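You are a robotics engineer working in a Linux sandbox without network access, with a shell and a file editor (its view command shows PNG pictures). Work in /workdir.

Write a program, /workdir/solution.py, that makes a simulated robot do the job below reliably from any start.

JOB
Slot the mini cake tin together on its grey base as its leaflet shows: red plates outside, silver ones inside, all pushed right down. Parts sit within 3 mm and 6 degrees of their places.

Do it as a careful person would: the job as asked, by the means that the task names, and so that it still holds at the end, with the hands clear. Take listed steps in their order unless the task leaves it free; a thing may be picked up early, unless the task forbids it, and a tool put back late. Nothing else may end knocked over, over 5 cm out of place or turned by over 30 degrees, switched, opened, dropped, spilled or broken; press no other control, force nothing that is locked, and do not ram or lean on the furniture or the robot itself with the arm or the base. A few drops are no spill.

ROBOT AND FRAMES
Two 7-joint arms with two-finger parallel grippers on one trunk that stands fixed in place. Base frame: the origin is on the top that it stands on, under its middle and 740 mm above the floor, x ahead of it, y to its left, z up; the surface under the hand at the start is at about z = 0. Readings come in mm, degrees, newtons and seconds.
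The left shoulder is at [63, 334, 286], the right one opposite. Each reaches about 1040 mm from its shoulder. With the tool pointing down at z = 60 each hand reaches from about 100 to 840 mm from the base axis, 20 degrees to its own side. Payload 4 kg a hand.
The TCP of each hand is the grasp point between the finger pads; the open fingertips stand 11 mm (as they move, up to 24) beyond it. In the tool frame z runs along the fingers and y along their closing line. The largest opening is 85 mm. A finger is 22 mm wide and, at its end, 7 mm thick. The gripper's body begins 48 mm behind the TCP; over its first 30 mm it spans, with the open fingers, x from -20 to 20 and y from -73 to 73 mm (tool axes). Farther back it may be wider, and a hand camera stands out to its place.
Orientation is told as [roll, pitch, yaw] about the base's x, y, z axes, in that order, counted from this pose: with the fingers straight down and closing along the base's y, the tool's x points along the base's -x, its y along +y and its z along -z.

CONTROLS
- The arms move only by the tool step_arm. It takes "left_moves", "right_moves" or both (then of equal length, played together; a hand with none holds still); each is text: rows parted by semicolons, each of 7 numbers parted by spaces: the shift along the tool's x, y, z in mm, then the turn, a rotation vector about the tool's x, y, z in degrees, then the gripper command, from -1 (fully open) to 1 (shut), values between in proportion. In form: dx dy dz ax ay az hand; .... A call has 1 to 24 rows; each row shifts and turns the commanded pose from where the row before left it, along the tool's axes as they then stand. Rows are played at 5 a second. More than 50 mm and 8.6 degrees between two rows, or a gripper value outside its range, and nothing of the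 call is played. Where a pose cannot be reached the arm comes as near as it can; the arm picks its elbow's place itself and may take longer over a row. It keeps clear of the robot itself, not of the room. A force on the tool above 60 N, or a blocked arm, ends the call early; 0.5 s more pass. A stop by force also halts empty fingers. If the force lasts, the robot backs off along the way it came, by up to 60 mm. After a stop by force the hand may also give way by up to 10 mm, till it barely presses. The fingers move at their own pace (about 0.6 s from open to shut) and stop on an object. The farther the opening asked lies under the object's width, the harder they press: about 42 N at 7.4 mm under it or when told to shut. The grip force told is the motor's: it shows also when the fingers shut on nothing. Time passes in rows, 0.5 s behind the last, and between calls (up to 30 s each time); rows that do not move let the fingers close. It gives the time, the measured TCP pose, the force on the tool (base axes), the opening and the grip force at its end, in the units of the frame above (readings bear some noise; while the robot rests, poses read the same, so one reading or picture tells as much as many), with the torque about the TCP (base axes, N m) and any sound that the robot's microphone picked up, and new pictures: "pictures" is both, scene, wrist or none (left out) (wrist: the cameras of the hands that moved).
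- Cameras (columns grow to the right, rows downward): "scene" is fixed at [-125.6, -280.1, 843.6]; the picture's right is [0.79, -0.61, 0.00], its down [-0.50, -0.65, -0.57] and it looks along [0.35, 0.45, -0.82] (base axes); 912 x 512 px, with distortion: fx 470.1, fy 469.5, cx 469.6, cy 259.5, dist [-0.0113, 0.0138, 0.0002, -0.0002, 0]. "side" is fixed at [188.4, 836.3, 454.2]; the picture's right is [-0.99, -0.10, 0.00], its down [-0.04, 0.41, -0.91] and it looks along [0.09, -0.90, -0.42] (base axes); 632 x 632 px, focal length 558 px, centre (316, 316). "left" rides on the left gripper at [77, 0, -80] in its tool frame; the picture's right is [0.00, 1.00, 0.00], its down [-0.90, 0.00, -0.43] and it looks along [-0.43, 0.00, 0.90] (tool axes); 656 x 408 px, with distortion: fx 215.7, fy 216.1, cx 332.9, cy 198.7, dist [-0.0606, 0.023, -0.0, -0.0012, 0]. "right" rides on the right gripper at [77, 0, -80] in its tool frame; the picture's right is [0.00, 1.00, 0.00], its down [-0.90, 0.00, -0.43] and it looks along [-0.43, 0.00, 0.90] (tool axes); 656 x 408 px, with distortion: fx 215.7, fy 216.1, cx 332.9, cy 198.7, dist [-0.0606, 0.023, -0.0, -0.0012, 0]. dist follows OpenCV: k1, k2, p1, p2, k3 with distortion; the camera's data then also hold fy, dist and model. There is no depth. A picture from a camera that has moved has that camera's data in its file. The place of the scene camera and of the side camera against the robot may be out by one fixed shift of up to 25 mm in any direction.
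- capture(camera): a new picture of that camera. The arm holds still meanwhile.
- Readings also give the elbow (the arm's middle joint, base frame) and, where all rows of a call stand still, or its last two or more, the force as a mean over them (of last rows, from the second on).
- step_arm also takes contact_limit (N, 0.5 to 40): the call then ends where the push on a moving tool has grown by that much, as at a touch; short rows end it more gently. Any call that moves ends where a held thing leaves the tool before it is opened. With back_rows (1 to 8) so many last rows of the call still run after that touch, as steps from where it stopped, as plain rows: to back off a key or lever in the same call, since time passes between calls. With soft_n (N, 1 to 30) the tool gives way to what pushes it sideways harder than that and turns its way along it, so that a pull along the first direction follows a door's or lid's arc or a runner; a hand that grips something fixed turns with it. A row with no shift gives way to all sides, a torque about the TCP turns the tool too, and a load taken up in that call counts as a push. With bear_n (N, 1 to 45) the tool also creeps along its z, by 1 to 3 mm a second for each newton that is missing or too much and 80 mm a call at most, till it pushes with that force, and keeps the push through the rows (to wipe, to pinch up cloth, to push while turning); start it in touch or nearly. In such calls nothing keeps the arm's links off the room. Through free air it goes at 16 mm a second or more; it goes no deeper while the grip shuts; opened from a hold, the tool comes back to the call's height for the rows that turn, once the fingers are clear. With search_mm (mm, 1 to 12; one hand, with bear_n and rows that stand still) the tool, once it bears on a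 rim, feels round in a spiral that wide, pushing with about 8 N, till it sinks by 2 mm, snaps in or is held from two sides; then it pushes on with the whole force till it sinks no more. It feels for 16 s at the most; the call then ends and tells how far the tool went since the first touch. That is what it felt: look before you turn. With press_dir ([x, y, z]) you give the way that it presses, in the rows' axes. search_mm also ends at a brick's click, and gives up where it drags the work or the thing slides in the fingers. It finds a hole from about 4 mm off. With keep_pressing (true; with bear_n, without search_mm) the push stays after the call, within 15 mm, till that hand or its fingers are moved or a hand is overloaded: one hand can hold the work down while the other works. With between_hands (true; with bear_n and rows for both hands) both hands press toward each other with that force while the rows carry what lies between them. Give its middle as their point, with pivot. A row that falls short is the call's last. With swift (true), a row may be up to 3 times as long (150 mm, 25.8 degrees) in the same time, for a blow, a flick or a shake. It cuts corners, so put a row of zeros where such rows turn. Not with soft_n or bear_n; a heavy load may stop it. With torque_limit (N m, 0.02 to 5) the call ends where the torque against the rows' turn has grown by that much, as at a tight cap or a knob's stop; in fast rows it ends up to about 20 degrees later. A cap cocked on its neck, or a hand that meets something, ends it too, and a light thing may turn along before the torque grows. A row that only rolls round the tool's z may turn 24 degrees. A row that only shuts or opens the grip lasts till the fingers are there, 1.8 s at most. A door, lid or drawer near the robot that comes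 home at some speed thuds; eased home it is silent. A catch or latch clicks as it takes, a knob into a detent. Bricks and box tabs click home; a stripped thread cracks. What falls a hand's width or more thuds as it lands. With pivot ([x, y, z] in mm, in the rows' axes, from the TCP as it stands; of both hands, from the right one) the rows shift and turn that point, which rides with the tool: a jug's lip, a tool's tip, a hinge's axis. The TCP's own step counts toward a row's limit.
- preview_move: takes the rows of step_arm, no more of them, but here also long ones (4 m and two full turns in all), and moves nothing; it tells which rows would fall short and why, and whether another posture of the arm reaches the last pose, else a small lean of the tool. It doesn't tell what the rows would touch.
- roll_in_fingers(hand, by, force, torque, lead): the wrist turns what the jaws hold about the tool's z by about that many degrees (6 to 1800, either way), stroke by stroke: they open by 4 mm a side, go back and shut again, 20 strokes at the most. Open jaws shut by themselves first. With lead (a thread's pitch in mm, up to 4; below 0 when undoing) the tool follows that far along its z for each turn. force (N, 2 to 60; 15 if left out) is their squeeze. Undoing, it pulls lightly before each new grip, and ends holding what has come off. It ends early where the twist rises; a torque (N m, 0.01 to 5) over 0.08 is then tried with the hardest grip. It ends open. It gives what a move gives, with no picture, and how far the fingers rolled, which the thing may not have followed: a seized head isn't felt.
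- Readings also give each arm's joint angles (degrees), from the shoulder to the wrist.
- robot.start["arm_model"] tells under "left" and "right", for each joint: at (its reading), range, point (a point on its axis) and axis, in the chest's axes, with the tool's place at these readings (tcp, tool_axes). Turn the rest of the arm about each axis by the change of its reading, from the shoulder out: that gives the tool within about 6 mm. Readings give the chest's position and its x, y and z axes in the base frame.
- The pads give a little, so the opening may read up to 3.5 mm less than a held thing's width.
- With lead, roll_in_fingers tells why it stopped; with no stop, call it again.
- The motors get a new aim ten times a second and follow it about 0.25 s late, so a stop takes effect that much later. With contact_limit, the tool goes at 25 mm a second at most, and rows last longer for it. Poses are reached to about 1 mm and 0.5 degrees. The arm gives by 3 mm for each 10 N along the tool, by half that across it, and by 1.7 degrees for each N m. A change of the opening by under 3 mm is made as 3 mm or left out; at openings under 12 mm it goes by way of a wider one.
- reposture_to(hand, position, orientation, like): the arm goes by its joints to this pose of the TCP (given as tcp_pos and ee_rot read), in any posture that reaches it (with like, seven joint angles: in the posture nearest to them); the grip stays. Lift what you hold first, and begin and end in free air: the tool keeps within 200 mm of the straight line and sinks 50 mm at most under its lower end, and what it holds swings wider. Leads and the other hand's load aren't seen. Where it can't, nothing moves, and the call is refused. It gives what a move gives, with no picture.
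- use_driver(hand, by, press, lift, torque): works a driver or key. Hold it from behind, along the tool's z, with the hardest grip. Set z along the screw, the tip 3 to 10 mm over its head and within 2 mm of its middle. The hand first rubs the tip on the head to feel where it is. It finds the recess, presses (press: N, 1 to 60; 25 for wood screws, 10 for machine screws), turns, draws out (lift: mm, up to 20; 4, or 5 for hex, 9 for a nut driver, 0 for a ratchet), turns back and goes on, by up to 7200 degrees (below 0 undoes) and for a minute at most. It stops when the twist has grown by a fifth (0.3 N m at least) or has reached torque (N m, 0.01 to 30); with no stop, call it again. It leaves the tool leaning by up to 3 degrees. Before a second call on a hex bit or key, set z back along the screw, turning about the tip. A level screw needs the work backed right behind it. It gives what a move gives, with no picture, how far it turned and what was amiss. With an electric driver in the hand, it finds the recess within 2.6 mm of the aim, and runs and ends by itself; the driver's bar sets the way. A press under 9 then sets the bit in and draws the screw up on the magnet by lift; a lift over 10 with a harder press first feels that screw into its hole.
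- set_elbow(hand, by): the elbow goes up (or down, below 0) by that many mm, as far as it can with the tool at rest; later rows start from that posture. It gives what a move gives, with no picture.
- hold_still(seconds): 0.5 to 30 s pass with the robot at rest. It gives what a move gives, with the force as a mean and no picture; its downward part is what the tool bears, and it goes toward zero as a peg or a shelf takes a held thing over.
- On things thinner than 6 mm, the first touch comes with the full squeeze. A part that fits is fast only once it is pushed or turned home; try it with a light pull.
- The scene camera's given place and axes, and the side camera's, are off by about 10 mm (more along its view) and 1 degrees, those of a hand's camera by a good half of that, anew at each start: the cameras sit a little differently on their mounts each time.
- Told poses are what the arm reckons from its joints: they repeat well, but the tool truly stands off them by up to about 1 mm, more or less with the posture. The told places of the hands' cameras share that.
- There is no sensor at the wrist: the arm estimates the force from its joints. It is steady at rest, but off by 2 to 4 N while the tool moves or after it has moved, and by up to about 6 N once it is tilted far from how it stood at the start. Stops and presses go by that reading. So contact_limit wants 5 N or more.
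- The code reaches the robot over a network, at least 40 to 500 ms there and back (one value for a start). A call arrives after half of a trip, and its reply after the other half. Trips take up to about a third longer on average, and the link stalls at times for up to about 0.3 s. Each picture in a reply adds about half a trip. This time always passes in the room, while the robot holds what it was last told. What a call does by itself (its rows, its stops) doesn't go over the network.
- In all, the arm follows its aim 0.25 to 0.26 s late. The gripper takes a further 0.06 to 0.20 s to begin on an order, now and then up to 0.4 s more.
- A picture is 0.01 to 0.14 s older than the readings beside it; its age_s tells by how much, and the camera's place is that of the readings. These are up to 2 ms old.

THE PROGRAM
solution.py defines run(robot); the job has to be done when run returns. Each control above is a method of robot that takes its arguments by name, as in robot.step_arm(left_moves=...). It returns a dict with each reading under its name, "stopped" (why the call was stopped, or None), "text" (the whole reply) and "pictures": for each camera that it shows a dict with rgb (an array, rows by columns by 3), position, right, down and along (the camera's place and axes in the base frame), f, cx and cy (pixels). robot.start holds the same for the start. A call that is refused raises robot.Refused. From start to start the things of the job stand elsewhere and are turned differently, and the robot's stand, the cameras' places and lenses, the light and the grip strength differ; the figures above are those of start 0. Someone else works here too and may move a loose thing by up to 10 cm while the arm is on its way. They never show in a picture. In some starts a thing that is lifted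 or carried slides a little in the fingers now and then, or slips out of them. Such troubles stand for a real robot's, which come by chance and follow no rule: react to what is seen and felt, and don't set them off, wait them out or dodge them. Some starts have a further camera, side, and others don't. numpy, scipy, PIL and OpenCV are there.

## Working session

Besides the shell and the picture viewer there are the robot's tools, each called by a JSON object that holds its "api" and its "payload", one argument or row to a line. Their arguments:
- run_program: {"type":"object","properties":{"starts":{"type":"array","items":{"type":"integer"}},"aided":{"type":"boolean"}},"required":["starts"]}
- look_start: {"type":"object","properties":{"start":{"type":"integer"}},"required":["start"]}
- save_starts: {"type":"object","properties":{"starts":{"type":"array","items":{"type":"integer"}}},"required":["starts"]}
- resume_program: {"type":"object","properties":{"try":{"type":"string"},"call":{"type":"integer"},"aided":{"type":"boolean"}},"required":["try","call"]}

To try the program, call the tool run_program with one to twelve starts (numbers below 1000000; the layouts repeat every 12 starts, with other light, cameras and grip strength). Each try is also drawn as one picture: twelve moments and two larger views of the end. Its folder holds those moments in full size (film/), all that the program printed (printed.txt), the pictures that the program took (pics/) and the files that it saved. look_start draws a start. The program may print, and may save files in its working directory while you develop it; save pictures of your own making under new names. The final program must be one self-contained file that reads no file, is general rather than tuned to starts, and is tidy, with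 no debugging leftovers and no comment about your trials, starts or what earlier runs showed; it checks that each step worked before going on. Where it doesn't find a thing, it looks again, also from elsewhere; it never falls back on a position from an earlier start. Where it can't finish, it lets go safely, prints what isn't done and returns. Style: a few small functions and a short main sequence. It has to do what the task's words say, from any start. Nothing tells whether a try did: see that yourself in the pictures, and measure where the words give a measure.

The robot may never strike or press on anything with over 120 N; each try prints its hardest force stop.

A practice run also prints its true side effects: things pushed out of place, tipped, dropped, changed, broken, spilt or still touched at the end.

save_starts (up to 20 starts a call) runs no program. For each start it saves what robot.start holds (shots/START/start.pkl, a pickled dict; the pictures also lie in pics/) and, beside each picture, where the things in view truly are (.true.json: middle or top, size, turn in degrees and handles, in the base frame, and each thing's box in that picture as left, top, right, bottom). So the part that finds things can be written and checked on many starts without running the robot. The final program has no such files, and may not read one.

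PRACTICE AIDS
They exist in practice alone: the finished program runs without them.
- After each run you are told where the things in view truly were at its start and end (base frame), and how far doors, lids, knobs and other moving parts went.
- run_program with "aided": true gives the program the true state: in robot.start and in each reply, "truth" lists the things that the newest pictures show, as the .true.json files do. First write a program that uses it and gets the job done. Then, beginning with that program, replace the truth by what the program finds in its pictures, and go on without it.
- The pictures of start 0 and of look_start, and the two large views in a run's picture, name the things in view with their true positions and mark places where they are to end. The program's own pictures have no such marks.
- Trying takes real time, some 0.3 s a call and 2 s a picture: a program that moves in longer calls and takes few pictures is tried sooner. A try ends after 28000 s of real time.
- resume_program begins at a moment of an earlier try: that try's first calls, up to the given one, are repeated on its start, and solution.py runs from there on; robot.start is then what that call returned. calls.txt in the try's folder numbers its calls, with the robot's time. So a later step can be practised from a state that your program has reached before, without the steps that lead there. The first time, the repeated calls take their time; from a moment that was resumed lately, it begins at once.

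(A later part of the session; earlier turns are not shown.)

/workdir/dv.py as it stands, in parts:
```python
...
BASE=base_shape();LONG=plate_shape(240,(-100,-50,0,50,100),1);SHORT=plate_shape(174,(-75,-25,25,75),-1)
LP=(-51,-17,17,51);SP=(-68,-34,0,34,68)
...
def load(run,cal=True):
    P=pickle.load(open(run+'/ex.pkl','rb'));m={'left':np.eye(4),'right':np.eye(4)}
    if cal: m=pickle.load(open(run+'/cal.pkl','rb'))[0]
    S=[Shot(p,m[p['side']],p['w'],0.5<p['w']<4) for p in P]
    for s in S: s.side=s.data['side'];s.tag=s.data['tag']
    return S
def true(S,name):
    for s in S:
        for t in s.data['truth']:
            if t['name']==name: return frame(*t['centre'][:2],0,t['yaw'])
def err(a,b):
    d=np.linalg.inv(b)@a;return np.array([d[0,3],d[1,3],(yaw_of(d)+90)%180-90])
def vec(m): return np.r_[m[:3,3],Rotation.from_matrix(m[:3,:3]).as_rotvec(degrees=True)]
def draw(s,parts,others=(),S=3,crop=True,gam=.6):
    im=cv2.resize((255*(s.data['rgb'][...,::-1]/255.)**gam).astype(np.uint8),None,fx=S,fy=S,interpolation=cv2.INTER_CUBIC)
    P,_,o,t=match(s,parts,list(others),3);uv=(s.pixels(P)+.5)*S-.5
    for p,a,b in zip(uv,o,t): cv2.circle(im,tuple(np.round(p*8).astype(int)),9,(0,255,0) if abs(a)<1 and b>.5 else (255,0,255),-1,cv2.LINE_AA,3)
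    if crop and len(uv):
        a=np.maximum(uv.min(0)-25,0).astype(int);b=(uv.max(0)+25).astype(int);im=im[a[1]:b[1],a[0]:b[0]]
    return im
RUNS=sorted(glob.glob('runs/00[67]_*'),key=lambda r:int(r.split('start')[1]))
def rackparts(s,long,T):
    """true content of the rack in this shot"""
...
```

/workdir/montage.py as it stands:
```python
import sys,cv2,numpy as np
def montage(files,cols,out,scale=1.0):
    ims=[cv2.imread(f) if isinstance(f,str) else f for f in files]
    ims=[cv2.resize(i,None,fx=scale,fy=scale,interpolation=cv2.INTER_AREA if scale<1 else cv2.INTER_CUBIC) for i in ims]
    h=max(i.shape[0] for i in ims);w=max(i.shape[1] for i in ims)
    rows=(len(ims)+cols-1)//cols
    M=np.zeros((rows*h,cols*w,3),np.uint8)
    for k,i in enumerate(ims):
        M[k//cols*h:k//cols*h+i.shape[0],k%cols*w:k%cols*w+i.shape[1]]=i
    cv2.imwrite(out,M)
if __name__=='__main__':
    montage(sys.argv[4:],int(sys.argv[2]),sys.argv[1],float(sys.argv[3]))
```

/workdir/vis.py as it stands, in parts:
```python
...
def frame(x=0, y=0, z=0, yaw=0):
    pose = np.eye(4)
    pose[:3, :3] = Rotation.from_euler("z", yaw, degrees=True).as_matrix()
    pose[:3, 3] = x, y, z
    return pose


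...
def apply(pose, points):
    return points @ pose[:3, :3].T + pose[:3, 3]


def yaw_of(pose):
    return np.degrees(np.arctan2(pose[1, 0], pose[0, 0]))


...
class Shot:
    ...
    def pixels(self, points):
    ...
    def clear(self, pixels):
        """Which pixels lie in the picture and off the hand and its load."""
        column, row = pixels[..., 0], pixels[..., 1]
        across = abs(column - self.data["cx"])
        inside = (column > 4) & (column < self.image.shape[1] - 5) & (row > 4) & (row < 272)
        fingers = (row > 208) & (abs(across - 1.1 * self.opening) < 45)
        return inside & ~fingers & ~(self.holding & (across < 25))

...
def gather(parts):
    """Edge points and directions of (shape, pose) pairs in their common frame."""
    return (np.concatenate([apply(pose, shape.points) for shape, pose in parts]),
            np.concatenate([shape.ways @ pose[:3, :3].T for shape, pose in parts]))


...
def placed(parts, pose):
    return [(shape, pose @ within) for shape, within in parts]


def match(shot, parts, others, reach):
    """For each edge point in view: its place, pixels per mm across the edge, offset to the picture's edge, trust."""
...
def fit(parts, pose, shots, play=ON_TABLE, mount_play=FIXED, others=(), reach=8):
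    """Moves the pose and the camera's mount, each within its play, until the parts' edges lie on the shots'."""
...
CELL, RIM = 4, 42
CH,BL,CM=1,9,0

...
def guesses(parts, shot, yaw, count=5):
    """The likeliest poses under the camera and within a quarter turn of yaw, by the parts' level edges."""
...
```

View /workdir/v/a.png

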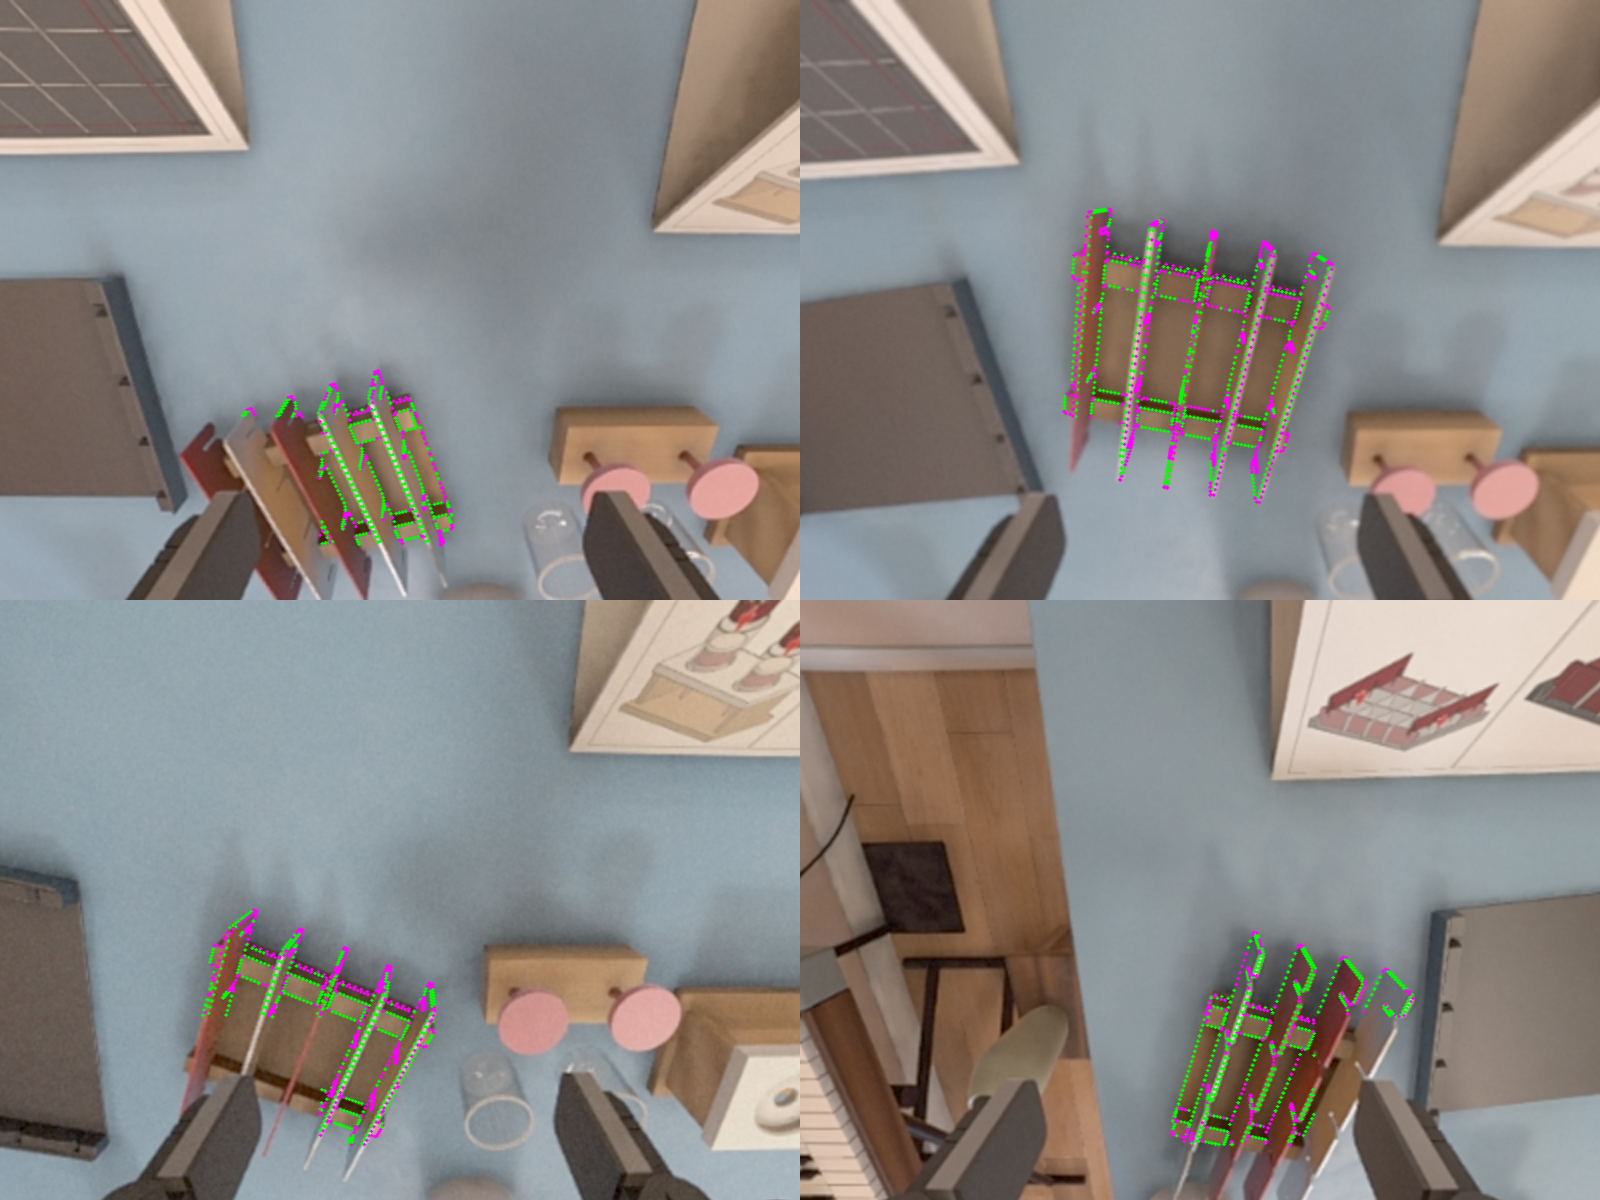

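```bash
cd /workdir; sed -i 's/^CH,BL,CM=1,9,0/CH,BL,CM=1,11,0/' vis.py; cat >> dv.py <<'E'
def tinparts(s,T):
    out=[(BASE,np.eye(4))]
    for t in s.data['truth']:
        if ' tin ' in t['name'] and t['name'][:4] in('long','shor') and abs(t['centre'][2]-28)<1.5:
            d=apply(np.linalg.inv(T),np.array(t['centre'],float))
            out.append((LONG,frame(0,25*round(d[1]/25),28)) if t['name'][0]=='l' else (SHORT,frame(50*round(d[0]/50),0,28,90)))
    return out
E
cat > t7.py <<'E'
from dv import *
import vis,sys
rng=np.random.default_rng(1)
cases=[]
for r in RUNS[::2]:
    S=load(r);TB=true(S,'cake tin base')
    for s in S:
        if s.tag in('over',) and rng.random()<.5: cases.append(('tin',s,tinparts(s,TB),TB))
        if s.tag in('rack',) and rng.random()<.5:
            T=true(S,'long plate rack' if s.side=='left' else 'short plate rack');cases.append(('rack',s,rackparts(s,s.side=='left',T),T))
        if s.tag=='cal' and rng.random()<.3: cases.append(('base',s,[(BASE,np.eye(4))],TB))
print(len(cases))
for cfg in((0,.5,4),(.5,.3,3),(1,.3,3),(1,.2,1.5),(1.5,.2,1.5)):
    vis.SKEW,vis.T0,vis.T1=cfg;out={};rng=np.random.default_rng(2)
    for n,s,parts,T in cases:
        f=fit(parts,T,[s]);bad=[0]
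        for d in ((13,0),(0,34 if n=='rack' else 50),(50,0),(-25,0)):
            g=fit(parts,T@frame(*d),[s])
            if np.abs(err(g.pose,f.pose)).max()>3: bad.append(g.support)
        out.setdefault(n,[]).append((f.support,max(bad),f.support-max(bad),*np.abs(err(f.pose,T))))
    print(cfg)
    for n,v in out.items():
        v=np.array(v);print('  ',n,'true',np.percentile(v[:,0],[0,10,50]),'false',np.percentile(v[:,1],[50,90,100]),'gap',v[:,2].min().round(2),'err',v[:,3:].max(0))
E
time python t7.py
```

```text
62
(0, 0.5, 4)
   base true [0.83 0.85 0.9 ] false [0.55 0.58 0.63] gap 0.27 err [1.55 0.9  0.65]
   tin true [0.48 0.58 0.7 ] false [0.65 0.72 0.73] gap 0.0 err [2.13 2.09 0.62]
   rack true [0.63 0.67 0.76] false [0.55 0.65 0.7 ] gap 0.08 err [1.62 1.42 1.33]
(0.5, 0.3, 3)
   base true [0.83 0.83 0.89] false [0.5  0.58 0.6 ] gap 0.29 err [1.55 0.9  0.65]
   tin true [0.44 0.54 0.66] false [0.6  0.66 0.68] gap 0.01 err [2.15 2.08 0.63]
   rack true [0.58 0.61 0.72] false [0.5  0.59 0.64] gap 0.07 err [1.6  1.43 1.33]
(1, 0.3, 3)
   base true [0.79 0.81 0.88] false [0.47 0.52 0.57] gap 0.31 err [1.53 0.9  0.65]
   tin true [0.4  0.48 0.61] false [0.55 0.62 0.64] gap 0.01 err [2.23 2.07 0.64]
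   rack true [0.5  0.52 0.65] false [0.46 0.54 0.59] gap 0.06 err [1.63 1.44 1.32]
(1, 0.2, 1.5)
   base true [0.8  0.82 0.88] false [0.5  0.55 0.58] gap 0.3 err [1.55 0.9  0.65]
   tin true [0.41 0.49 0.61] false [0.57 0.63 0.65] gap 0.01 err [2.25 2.07 0.64]
   rack true [0.52 0.54 0.65] false [0.47 0.55 0.6 ] gap 0.06 err [1.63 1.42 1.31]
(1.5, 0.2, 1.5)
   base true [0.75 0.79 0.86] false [0.47 0.53 0.56] gap 0.28 err [1.53 0.91 0.65]
   tin true [0.39 0.46 0.58] false [0.53 0.59 0.61] gap 0.0 err [2.27 2.06 0.65]
   rack true [0.44 0.47 0.59] false [0.42 0.5  0.56] gap 0.05 err [1.64 1.41 1.29]
real	2m42.114s
user	2m34.573s
sys	0m0.751s
```

```bash
cd /workdir; python - <<'E'
from dv import *
ims=[]
for r,ks in(('007_start8',(1,3,4,8)),('007_start12',(4,7))):
    S=load('runs/'+r);T=true(S,'cake tin base');O=[s for s in S if s.tag=='over']
    for k in ks:
        s=O[k];parts=tinparts(s,T);f=fit(parts,T,[s]);print(k,round(f.support,2),err(f.pose,T),[(round(g.support,2),err(g.pose,T)) for g in [fit(parts,T@frame(*d),[s]) for d in((13,0),(0,50),(50,0))]])
        ims.append(draw(s,placed(parts,f.pose),S=2,crop=False)[:640,256:1056])
montage(ims,2,'v/a.png')
E
```

```text
1 0.72 [-0.08  1.21 -0.41] [(np.float32(0.52), array([ 9.8 ,  1.21, -0.48])), (np.float32(0.25), array([ 0.35, 52.26, -0.48])), (np.float32(0.52), array([49.97,  0.84, -0.47]))]
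3 0.54 [-0.08  0.97 -0.2 ] [(np.float32(0.35), array([ 8.58,  0.86, -0.25])), (np.float32(0.41), array([-0.07, 52.48,  0.32])), (np.float32(0.46), array([49.84,  0.8 , -0.17]))]
4 0.59 [-0.04  0.87 -0.32] [(np.float32(0.32), array([10.38,  0.76, -0.31])), (np.float32(0.57), array([ 0.2 , 50.87, -0.33])), (np.float32(0.33), array([49.84,  0.62, -0.29]))]
8 0.55 [-0.03  1.01 -0.24] [(np.float32(0.22), array([11.58,  0.78, -0.31])), (np.float32(0.51), array([ 0.1, 51. , -0.2])), (np.float32(0.42), array([50.06,  0.81, -0.16]))]
4 0.64 [0.38 0.22 0.55] [(np.float32(0.35), array([10.19,  0.29,  0.51])), (np.float32(0.59), array([-0.08, 50.19,  0.56])), (np.float32(0.35), array([50.73,  0.68,  0.53]))]
7 0.55 [ 0.57 -0.1   0.66] [(np.float32(0.24), array([14.39,  0.1 ,  0.64])), (np.float32(0.49), array([-0.12, 49.88,  0.66])), (np.float32(0.37), array([50.99,  0.43,  0.57]))]
```

View /workdir/v/a.png

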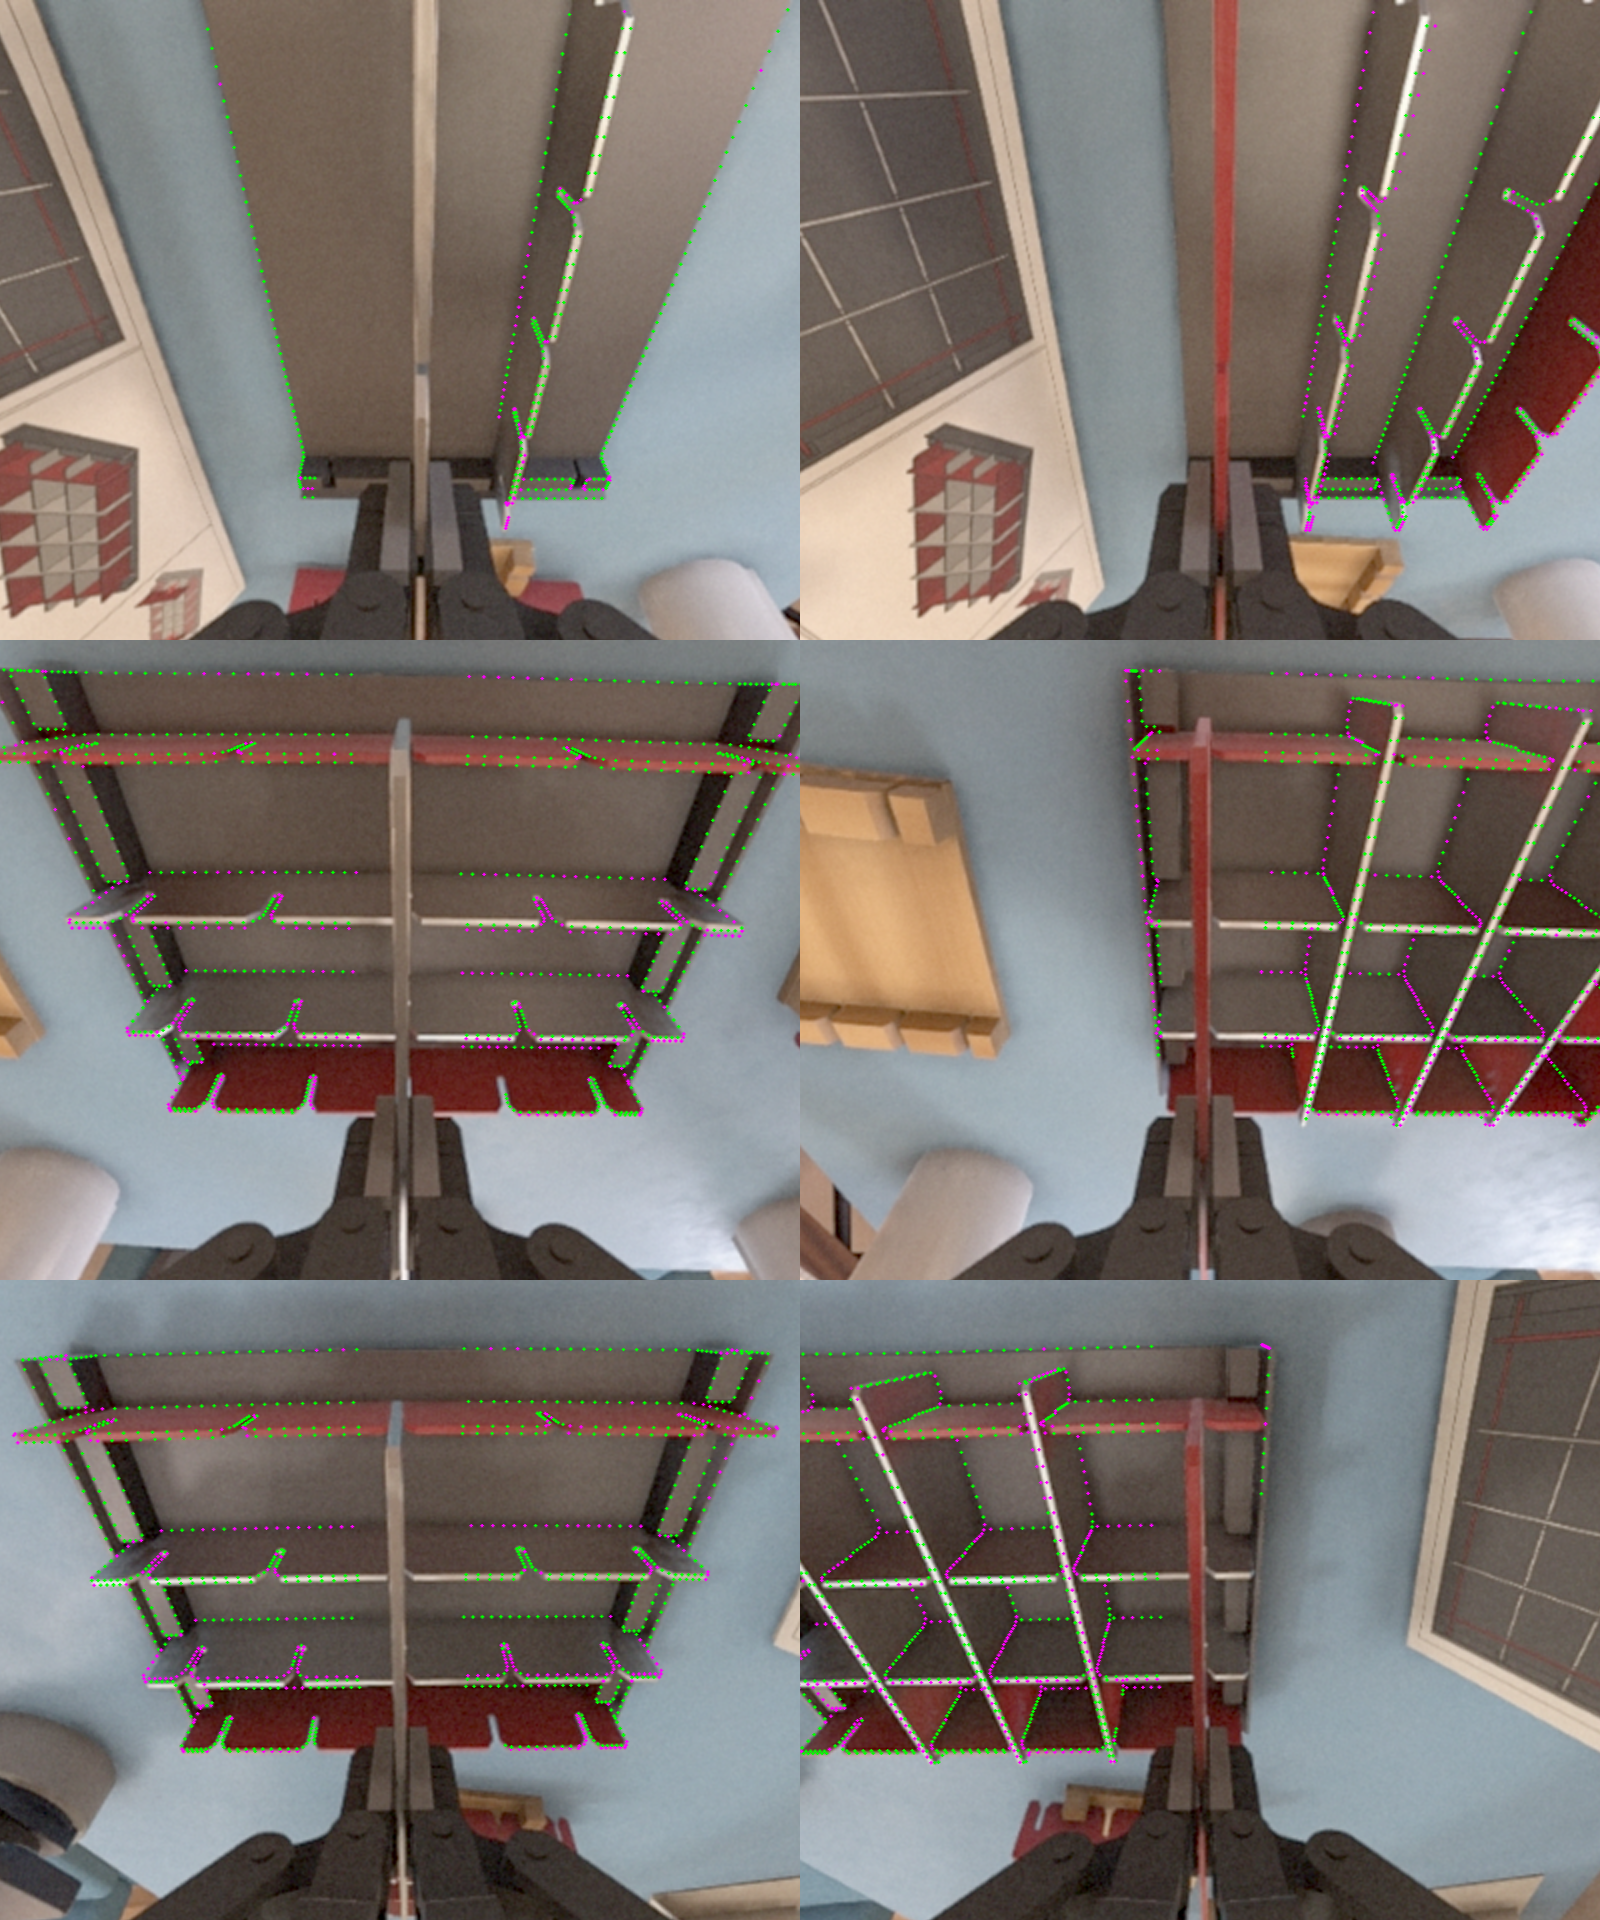

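```bash
cd /workdir; cat > t8.py <<'E'
from dv import *
import vis,sys,time
rng=np.random.default_rng(1)
cases=[]
for r in RUNS[int(sys.argv[1])::2]:
    S=load(r);TB=true(S,'cake tin base')
    for s in S:
        if s.tag in('over',) and rng.random()<.6: cases.append(('tin',s,tinparts(s,TB),TB))
        if s.tag in('rack',) and rng.random()<.4:
            T=true(S,'long plate rack' if s.side=='left' else 'short plate rack');cases.append(('rack',s,rackparts(s,s.side=='left',T),T))
out=[];t=time.time()
for n,s,parts,T in cases:
    F=[fit(parts,g,[s]) for g in [T]+list(guesses(parts,s,yaw_of(T)))+[T@frame(0,d) for d in (-50,50)]]
    row=[]
    for f in F:
        _,_,o,tr=match(s,placed(parts,f.pose),[],3)
        row.append((np.abs(err(f.pose,F[0].pose)).max()<3,(tr*(abs(o)<1)).sum(),len(o),len(gather(parts)[0])))
    out.append((n,np.array(row)))
print((time.time()-t)/len(cases))
pickle.dump(out,open(f'v/t8_{sys.argv[1]}.pkl','wb'))
E
OMP_NUM_THREADS=1 python t8.py 0 & OMP_NUM_THREADS=1 python t8.py 1; wait; python - <<'E'
import pickle,numpy as np
np.set_printoptions(precision=2,suppress=True,linewidth=200)
out=sum((pickle.load(open(f'/workdir/v/t8_{i}.pkl','rb')) for i in(0,1)),[])
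for kind in('tin','rack'):
    R=[r for n,r in out if n==kind];print(kind,len(R),'guess found',np.mean([r[1:6,0].any() for r in R]))
    for name,f in (('share',lambda r:r[:,1]/(r[:,2]+.05*r[:,3])),('count',lambda r:r[:,1]/r[:,3]),('ev.15',lambda r:(r[:,1]-.15*r[:,2])/r[:,3]),('ev.3',lambda r:(r[:,1]-.3*r[:,2])/r[:,3]),('mix',lambda r:r[:,1]/(r[:,2]+.5*r[:,3]))):
        tr=np.array([f(r)[0] for r in R]);fa=np.array([f(r)[r[:,0]==0].max() for r in R])
        print('  ',name,'true',np.percentile(tr,[0,10,50]),'false',np.percentile(fa,[50,90,100]),'ratio',np.percentile(fa/tr,[50,90,100]))
E
```

```text
1.4996424001805924
1.5632124822966906
tin 60 guess found 1.0
   share true [0.4  0.49 0.6 ] false [0.51 0.62 0.67] ratio [0.91 0.98 1.03]
   count true [0.17 0.21 0.28] false [0.21 0.26 0.27] ratio [0.75 0.83 0.89]
   ev.15 true [0.11 0.15 0.22] false [0.15 0.2  0.21] ratio [0.71 0.77 0.8 ]
   ev.3 true [0.06 0.1  0.16] false [0.1  0.15 0.16] ratio [0.68 0.75 0.83]
   mix true [0.19 0.24 0.31] false [0.23 0.3  0.31] ratio [0.81 0.85 0.9 ]
rack 40 guess found 1.0
   share true [0.49 0.58 0.63] false [0.44 0.53 0.59] ratio [0.7  0.83 0.9 ]
   count true [0.3  0.34 0.38] false [0.26 0.32 0.33] ratio [0.68 0.83 0.9 ]
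   ev.15 true [0.21 0.26 0.3 ] false [0.17 0.23 0.25] ratio [0.59 0.76 0.87]
   ev.3 true [0.13 0.18 0.21] false [0.09 0.15 0.18] ratio [0.43 0.67 0.81]
   mix true [0.28 0.33 0.36] false [0.24 0.3  0.33] ratio [0.69 0.81 0.9 ]
```

```bash
cd /workdir
cat > t9.py <<'E'
from dv import *
import vis,sys,time
def redness(shot,pose,half):
    px=shot.pixels(apply(pose,np.linspace([-half,0,24],[half,0,24],60)));px=px[shot.clear(px)]
    r,g,b=cv2.remap(shot.image,px[None].astype(np.float32),None,cv2.INTER_LINEAR)[0].T
    return np.median((r-g)/(r+g))
out=[]
for r in RUNS[int(sys.argv[1])::2]:
    S=load(r)
    for s in S:
        if s.tag!='rack': continue
        long=s.side=='left';T=true(S,'long plate rack' if long else 'short plate rack');parts=rackparts(s,long,T)
        p=fit(parts,T,[s]).pose;pl=LONG if long else SHORT
        for y in (LP if long else SP):
            here=[t for t in s.data['truth'] if t['name'][:4]==('long' if long else 'shor') and ' tin ' in t['name'] and np.linalg.norm(apply(T,np.array([0,y,32.]))-t['centre'])<6]
            oth=placed([q for q in parts if q[0] is not pl or abs(q[1][1,3]-y)>1],p);nom=p@frame(0,y,32)
            f=fit([(pl,np.eye(4))],nom,[s],play=np.array([3,.3,.3,.7,.1,.2]),others=oth,reach=5)
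            out.append((long,len(here),here[0]['name'].endswith('side') if here else 0,f.support,redness(s,f.pose,80),*vec(np.linalg.inv(nom)@f.pose)))
np.save(f'v/t9_{sys.argv[1]}.npy',out)
E
OMP_NUM_THREADS=1 python t9.py 0 & OMP_NUM_THREADS=1 python t9.py 1; wait; python - <<'E'
import numpy as np
np.set_printoptions(precision=2,suppress=True,linewidth=200)
A=np.vstack([np.load(f'/workdir/v/t9_{i}.npy') for i in(0,1)])
for long in(1,0):
  for here,red in((0,0),(1,0),(1,1)):
    B=A[(A[:,0]==long)&(A[:,1]==here)&(A[:,2]==red)];print(long,here,red,len(B),'sup',np.percentile(B[:,3],[0,5,50,95,100]),'red',np.percentile(B[:,4],[0,50,100]),'dev',np.abs(B[:,5:]).max(0))
E
```

```text
1 0 0 72 sup [0.02 0.04 0.06 0.1  0.13] red [0.04 0.09 0.12] dev [5.24 0.39 0.12 0.59 0.01 0.12]
1 1 0 36 sup [0.41 0.46 0.61 0.64 0.66] red [0.   0.02 0.07] dev [2.49 0.19 0.1  0.4  0.02 0.09]
1 1 1 84 sup [0.39 0.49 0.58 0.64 0.69] red [0.13 0.2  0.24] dev [2.62 0.18 0.06 0.31 0.01 0.19]
0 0 0 121 sup [0.01 0.04 0.07 0.12 0.14] red [-0.02  0.09  0.11] dev [5.83 0.32 0.1  0.6  0.01 0.07]
0 1 0 74 sup [0.44 0.45 0.61 0.68 0.7 ] red [0.02 0.03 0.05] dev [2.33 0.38 0.12 0.44 0.01 0.15]
0 1 1 110 sup [0.39 0.42 0.59 0.8  0.83] red [0.12 0.18 0.24] dev [8.23 0.52 0.16 1.2  0.01 0.19]
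```

```bash
cd /workdir; python - <<'E'
from dv import *
ims=[]
for r in RUNS:
    S=load(r)
    for k,s in enumerate(S):
        if s.tag!='rack' or s.side=='left': continue
        T=true(S,'short plate rack');parts=rackparts(s,0,T);p=fit(parts,T,[s]).pose
        for q in parts[1:]:
            nom=p@q[1];oth=placed([x for x in parts if x is not q],p)
            f=fit([(SHORT,np.eye(4))],nom,[s],play=np.array([3,.3,.3,.7,.1,.2]),others=oth,reach=5);d=vec(np.linalg.inv(nom)@f.pose)
            if abs(d[0])>2.4:
                t=min(s.data['truth'],key=lambda t:np.linalg.norm(nom[:3,3]-t['centre']))
                print(r,k,q[1][1,3],d,'true',apply(np.linalg.inv(T@q[1]),np.array(t['centre'],float)))
E
```

```text
runs/006_start4 44 0.0 [-2.51 -0.17  0.02 -0.31  0.   -0.05] true [0. 0. 0.]
runs/006_start5 32 0.0 [-4.81 -0.48 -0.    0.95 -0.   -0.12] true [0. 0. 0.]
runs/006_start5 38 0.0 [-5.86 -0.11  0.02 -0.09  0.    0.03] true [0. 0. 0.]
runs/006_start5 44 0.0 [-8.23 -0.21  0.02 -0.11 -0.   -0.05] true [0. 0. 0.]
runs/006_start5 50 0.0 [-3.67 -0.52 -0.    1.2   0.   -0.13] true [0. 0. 0.]
```

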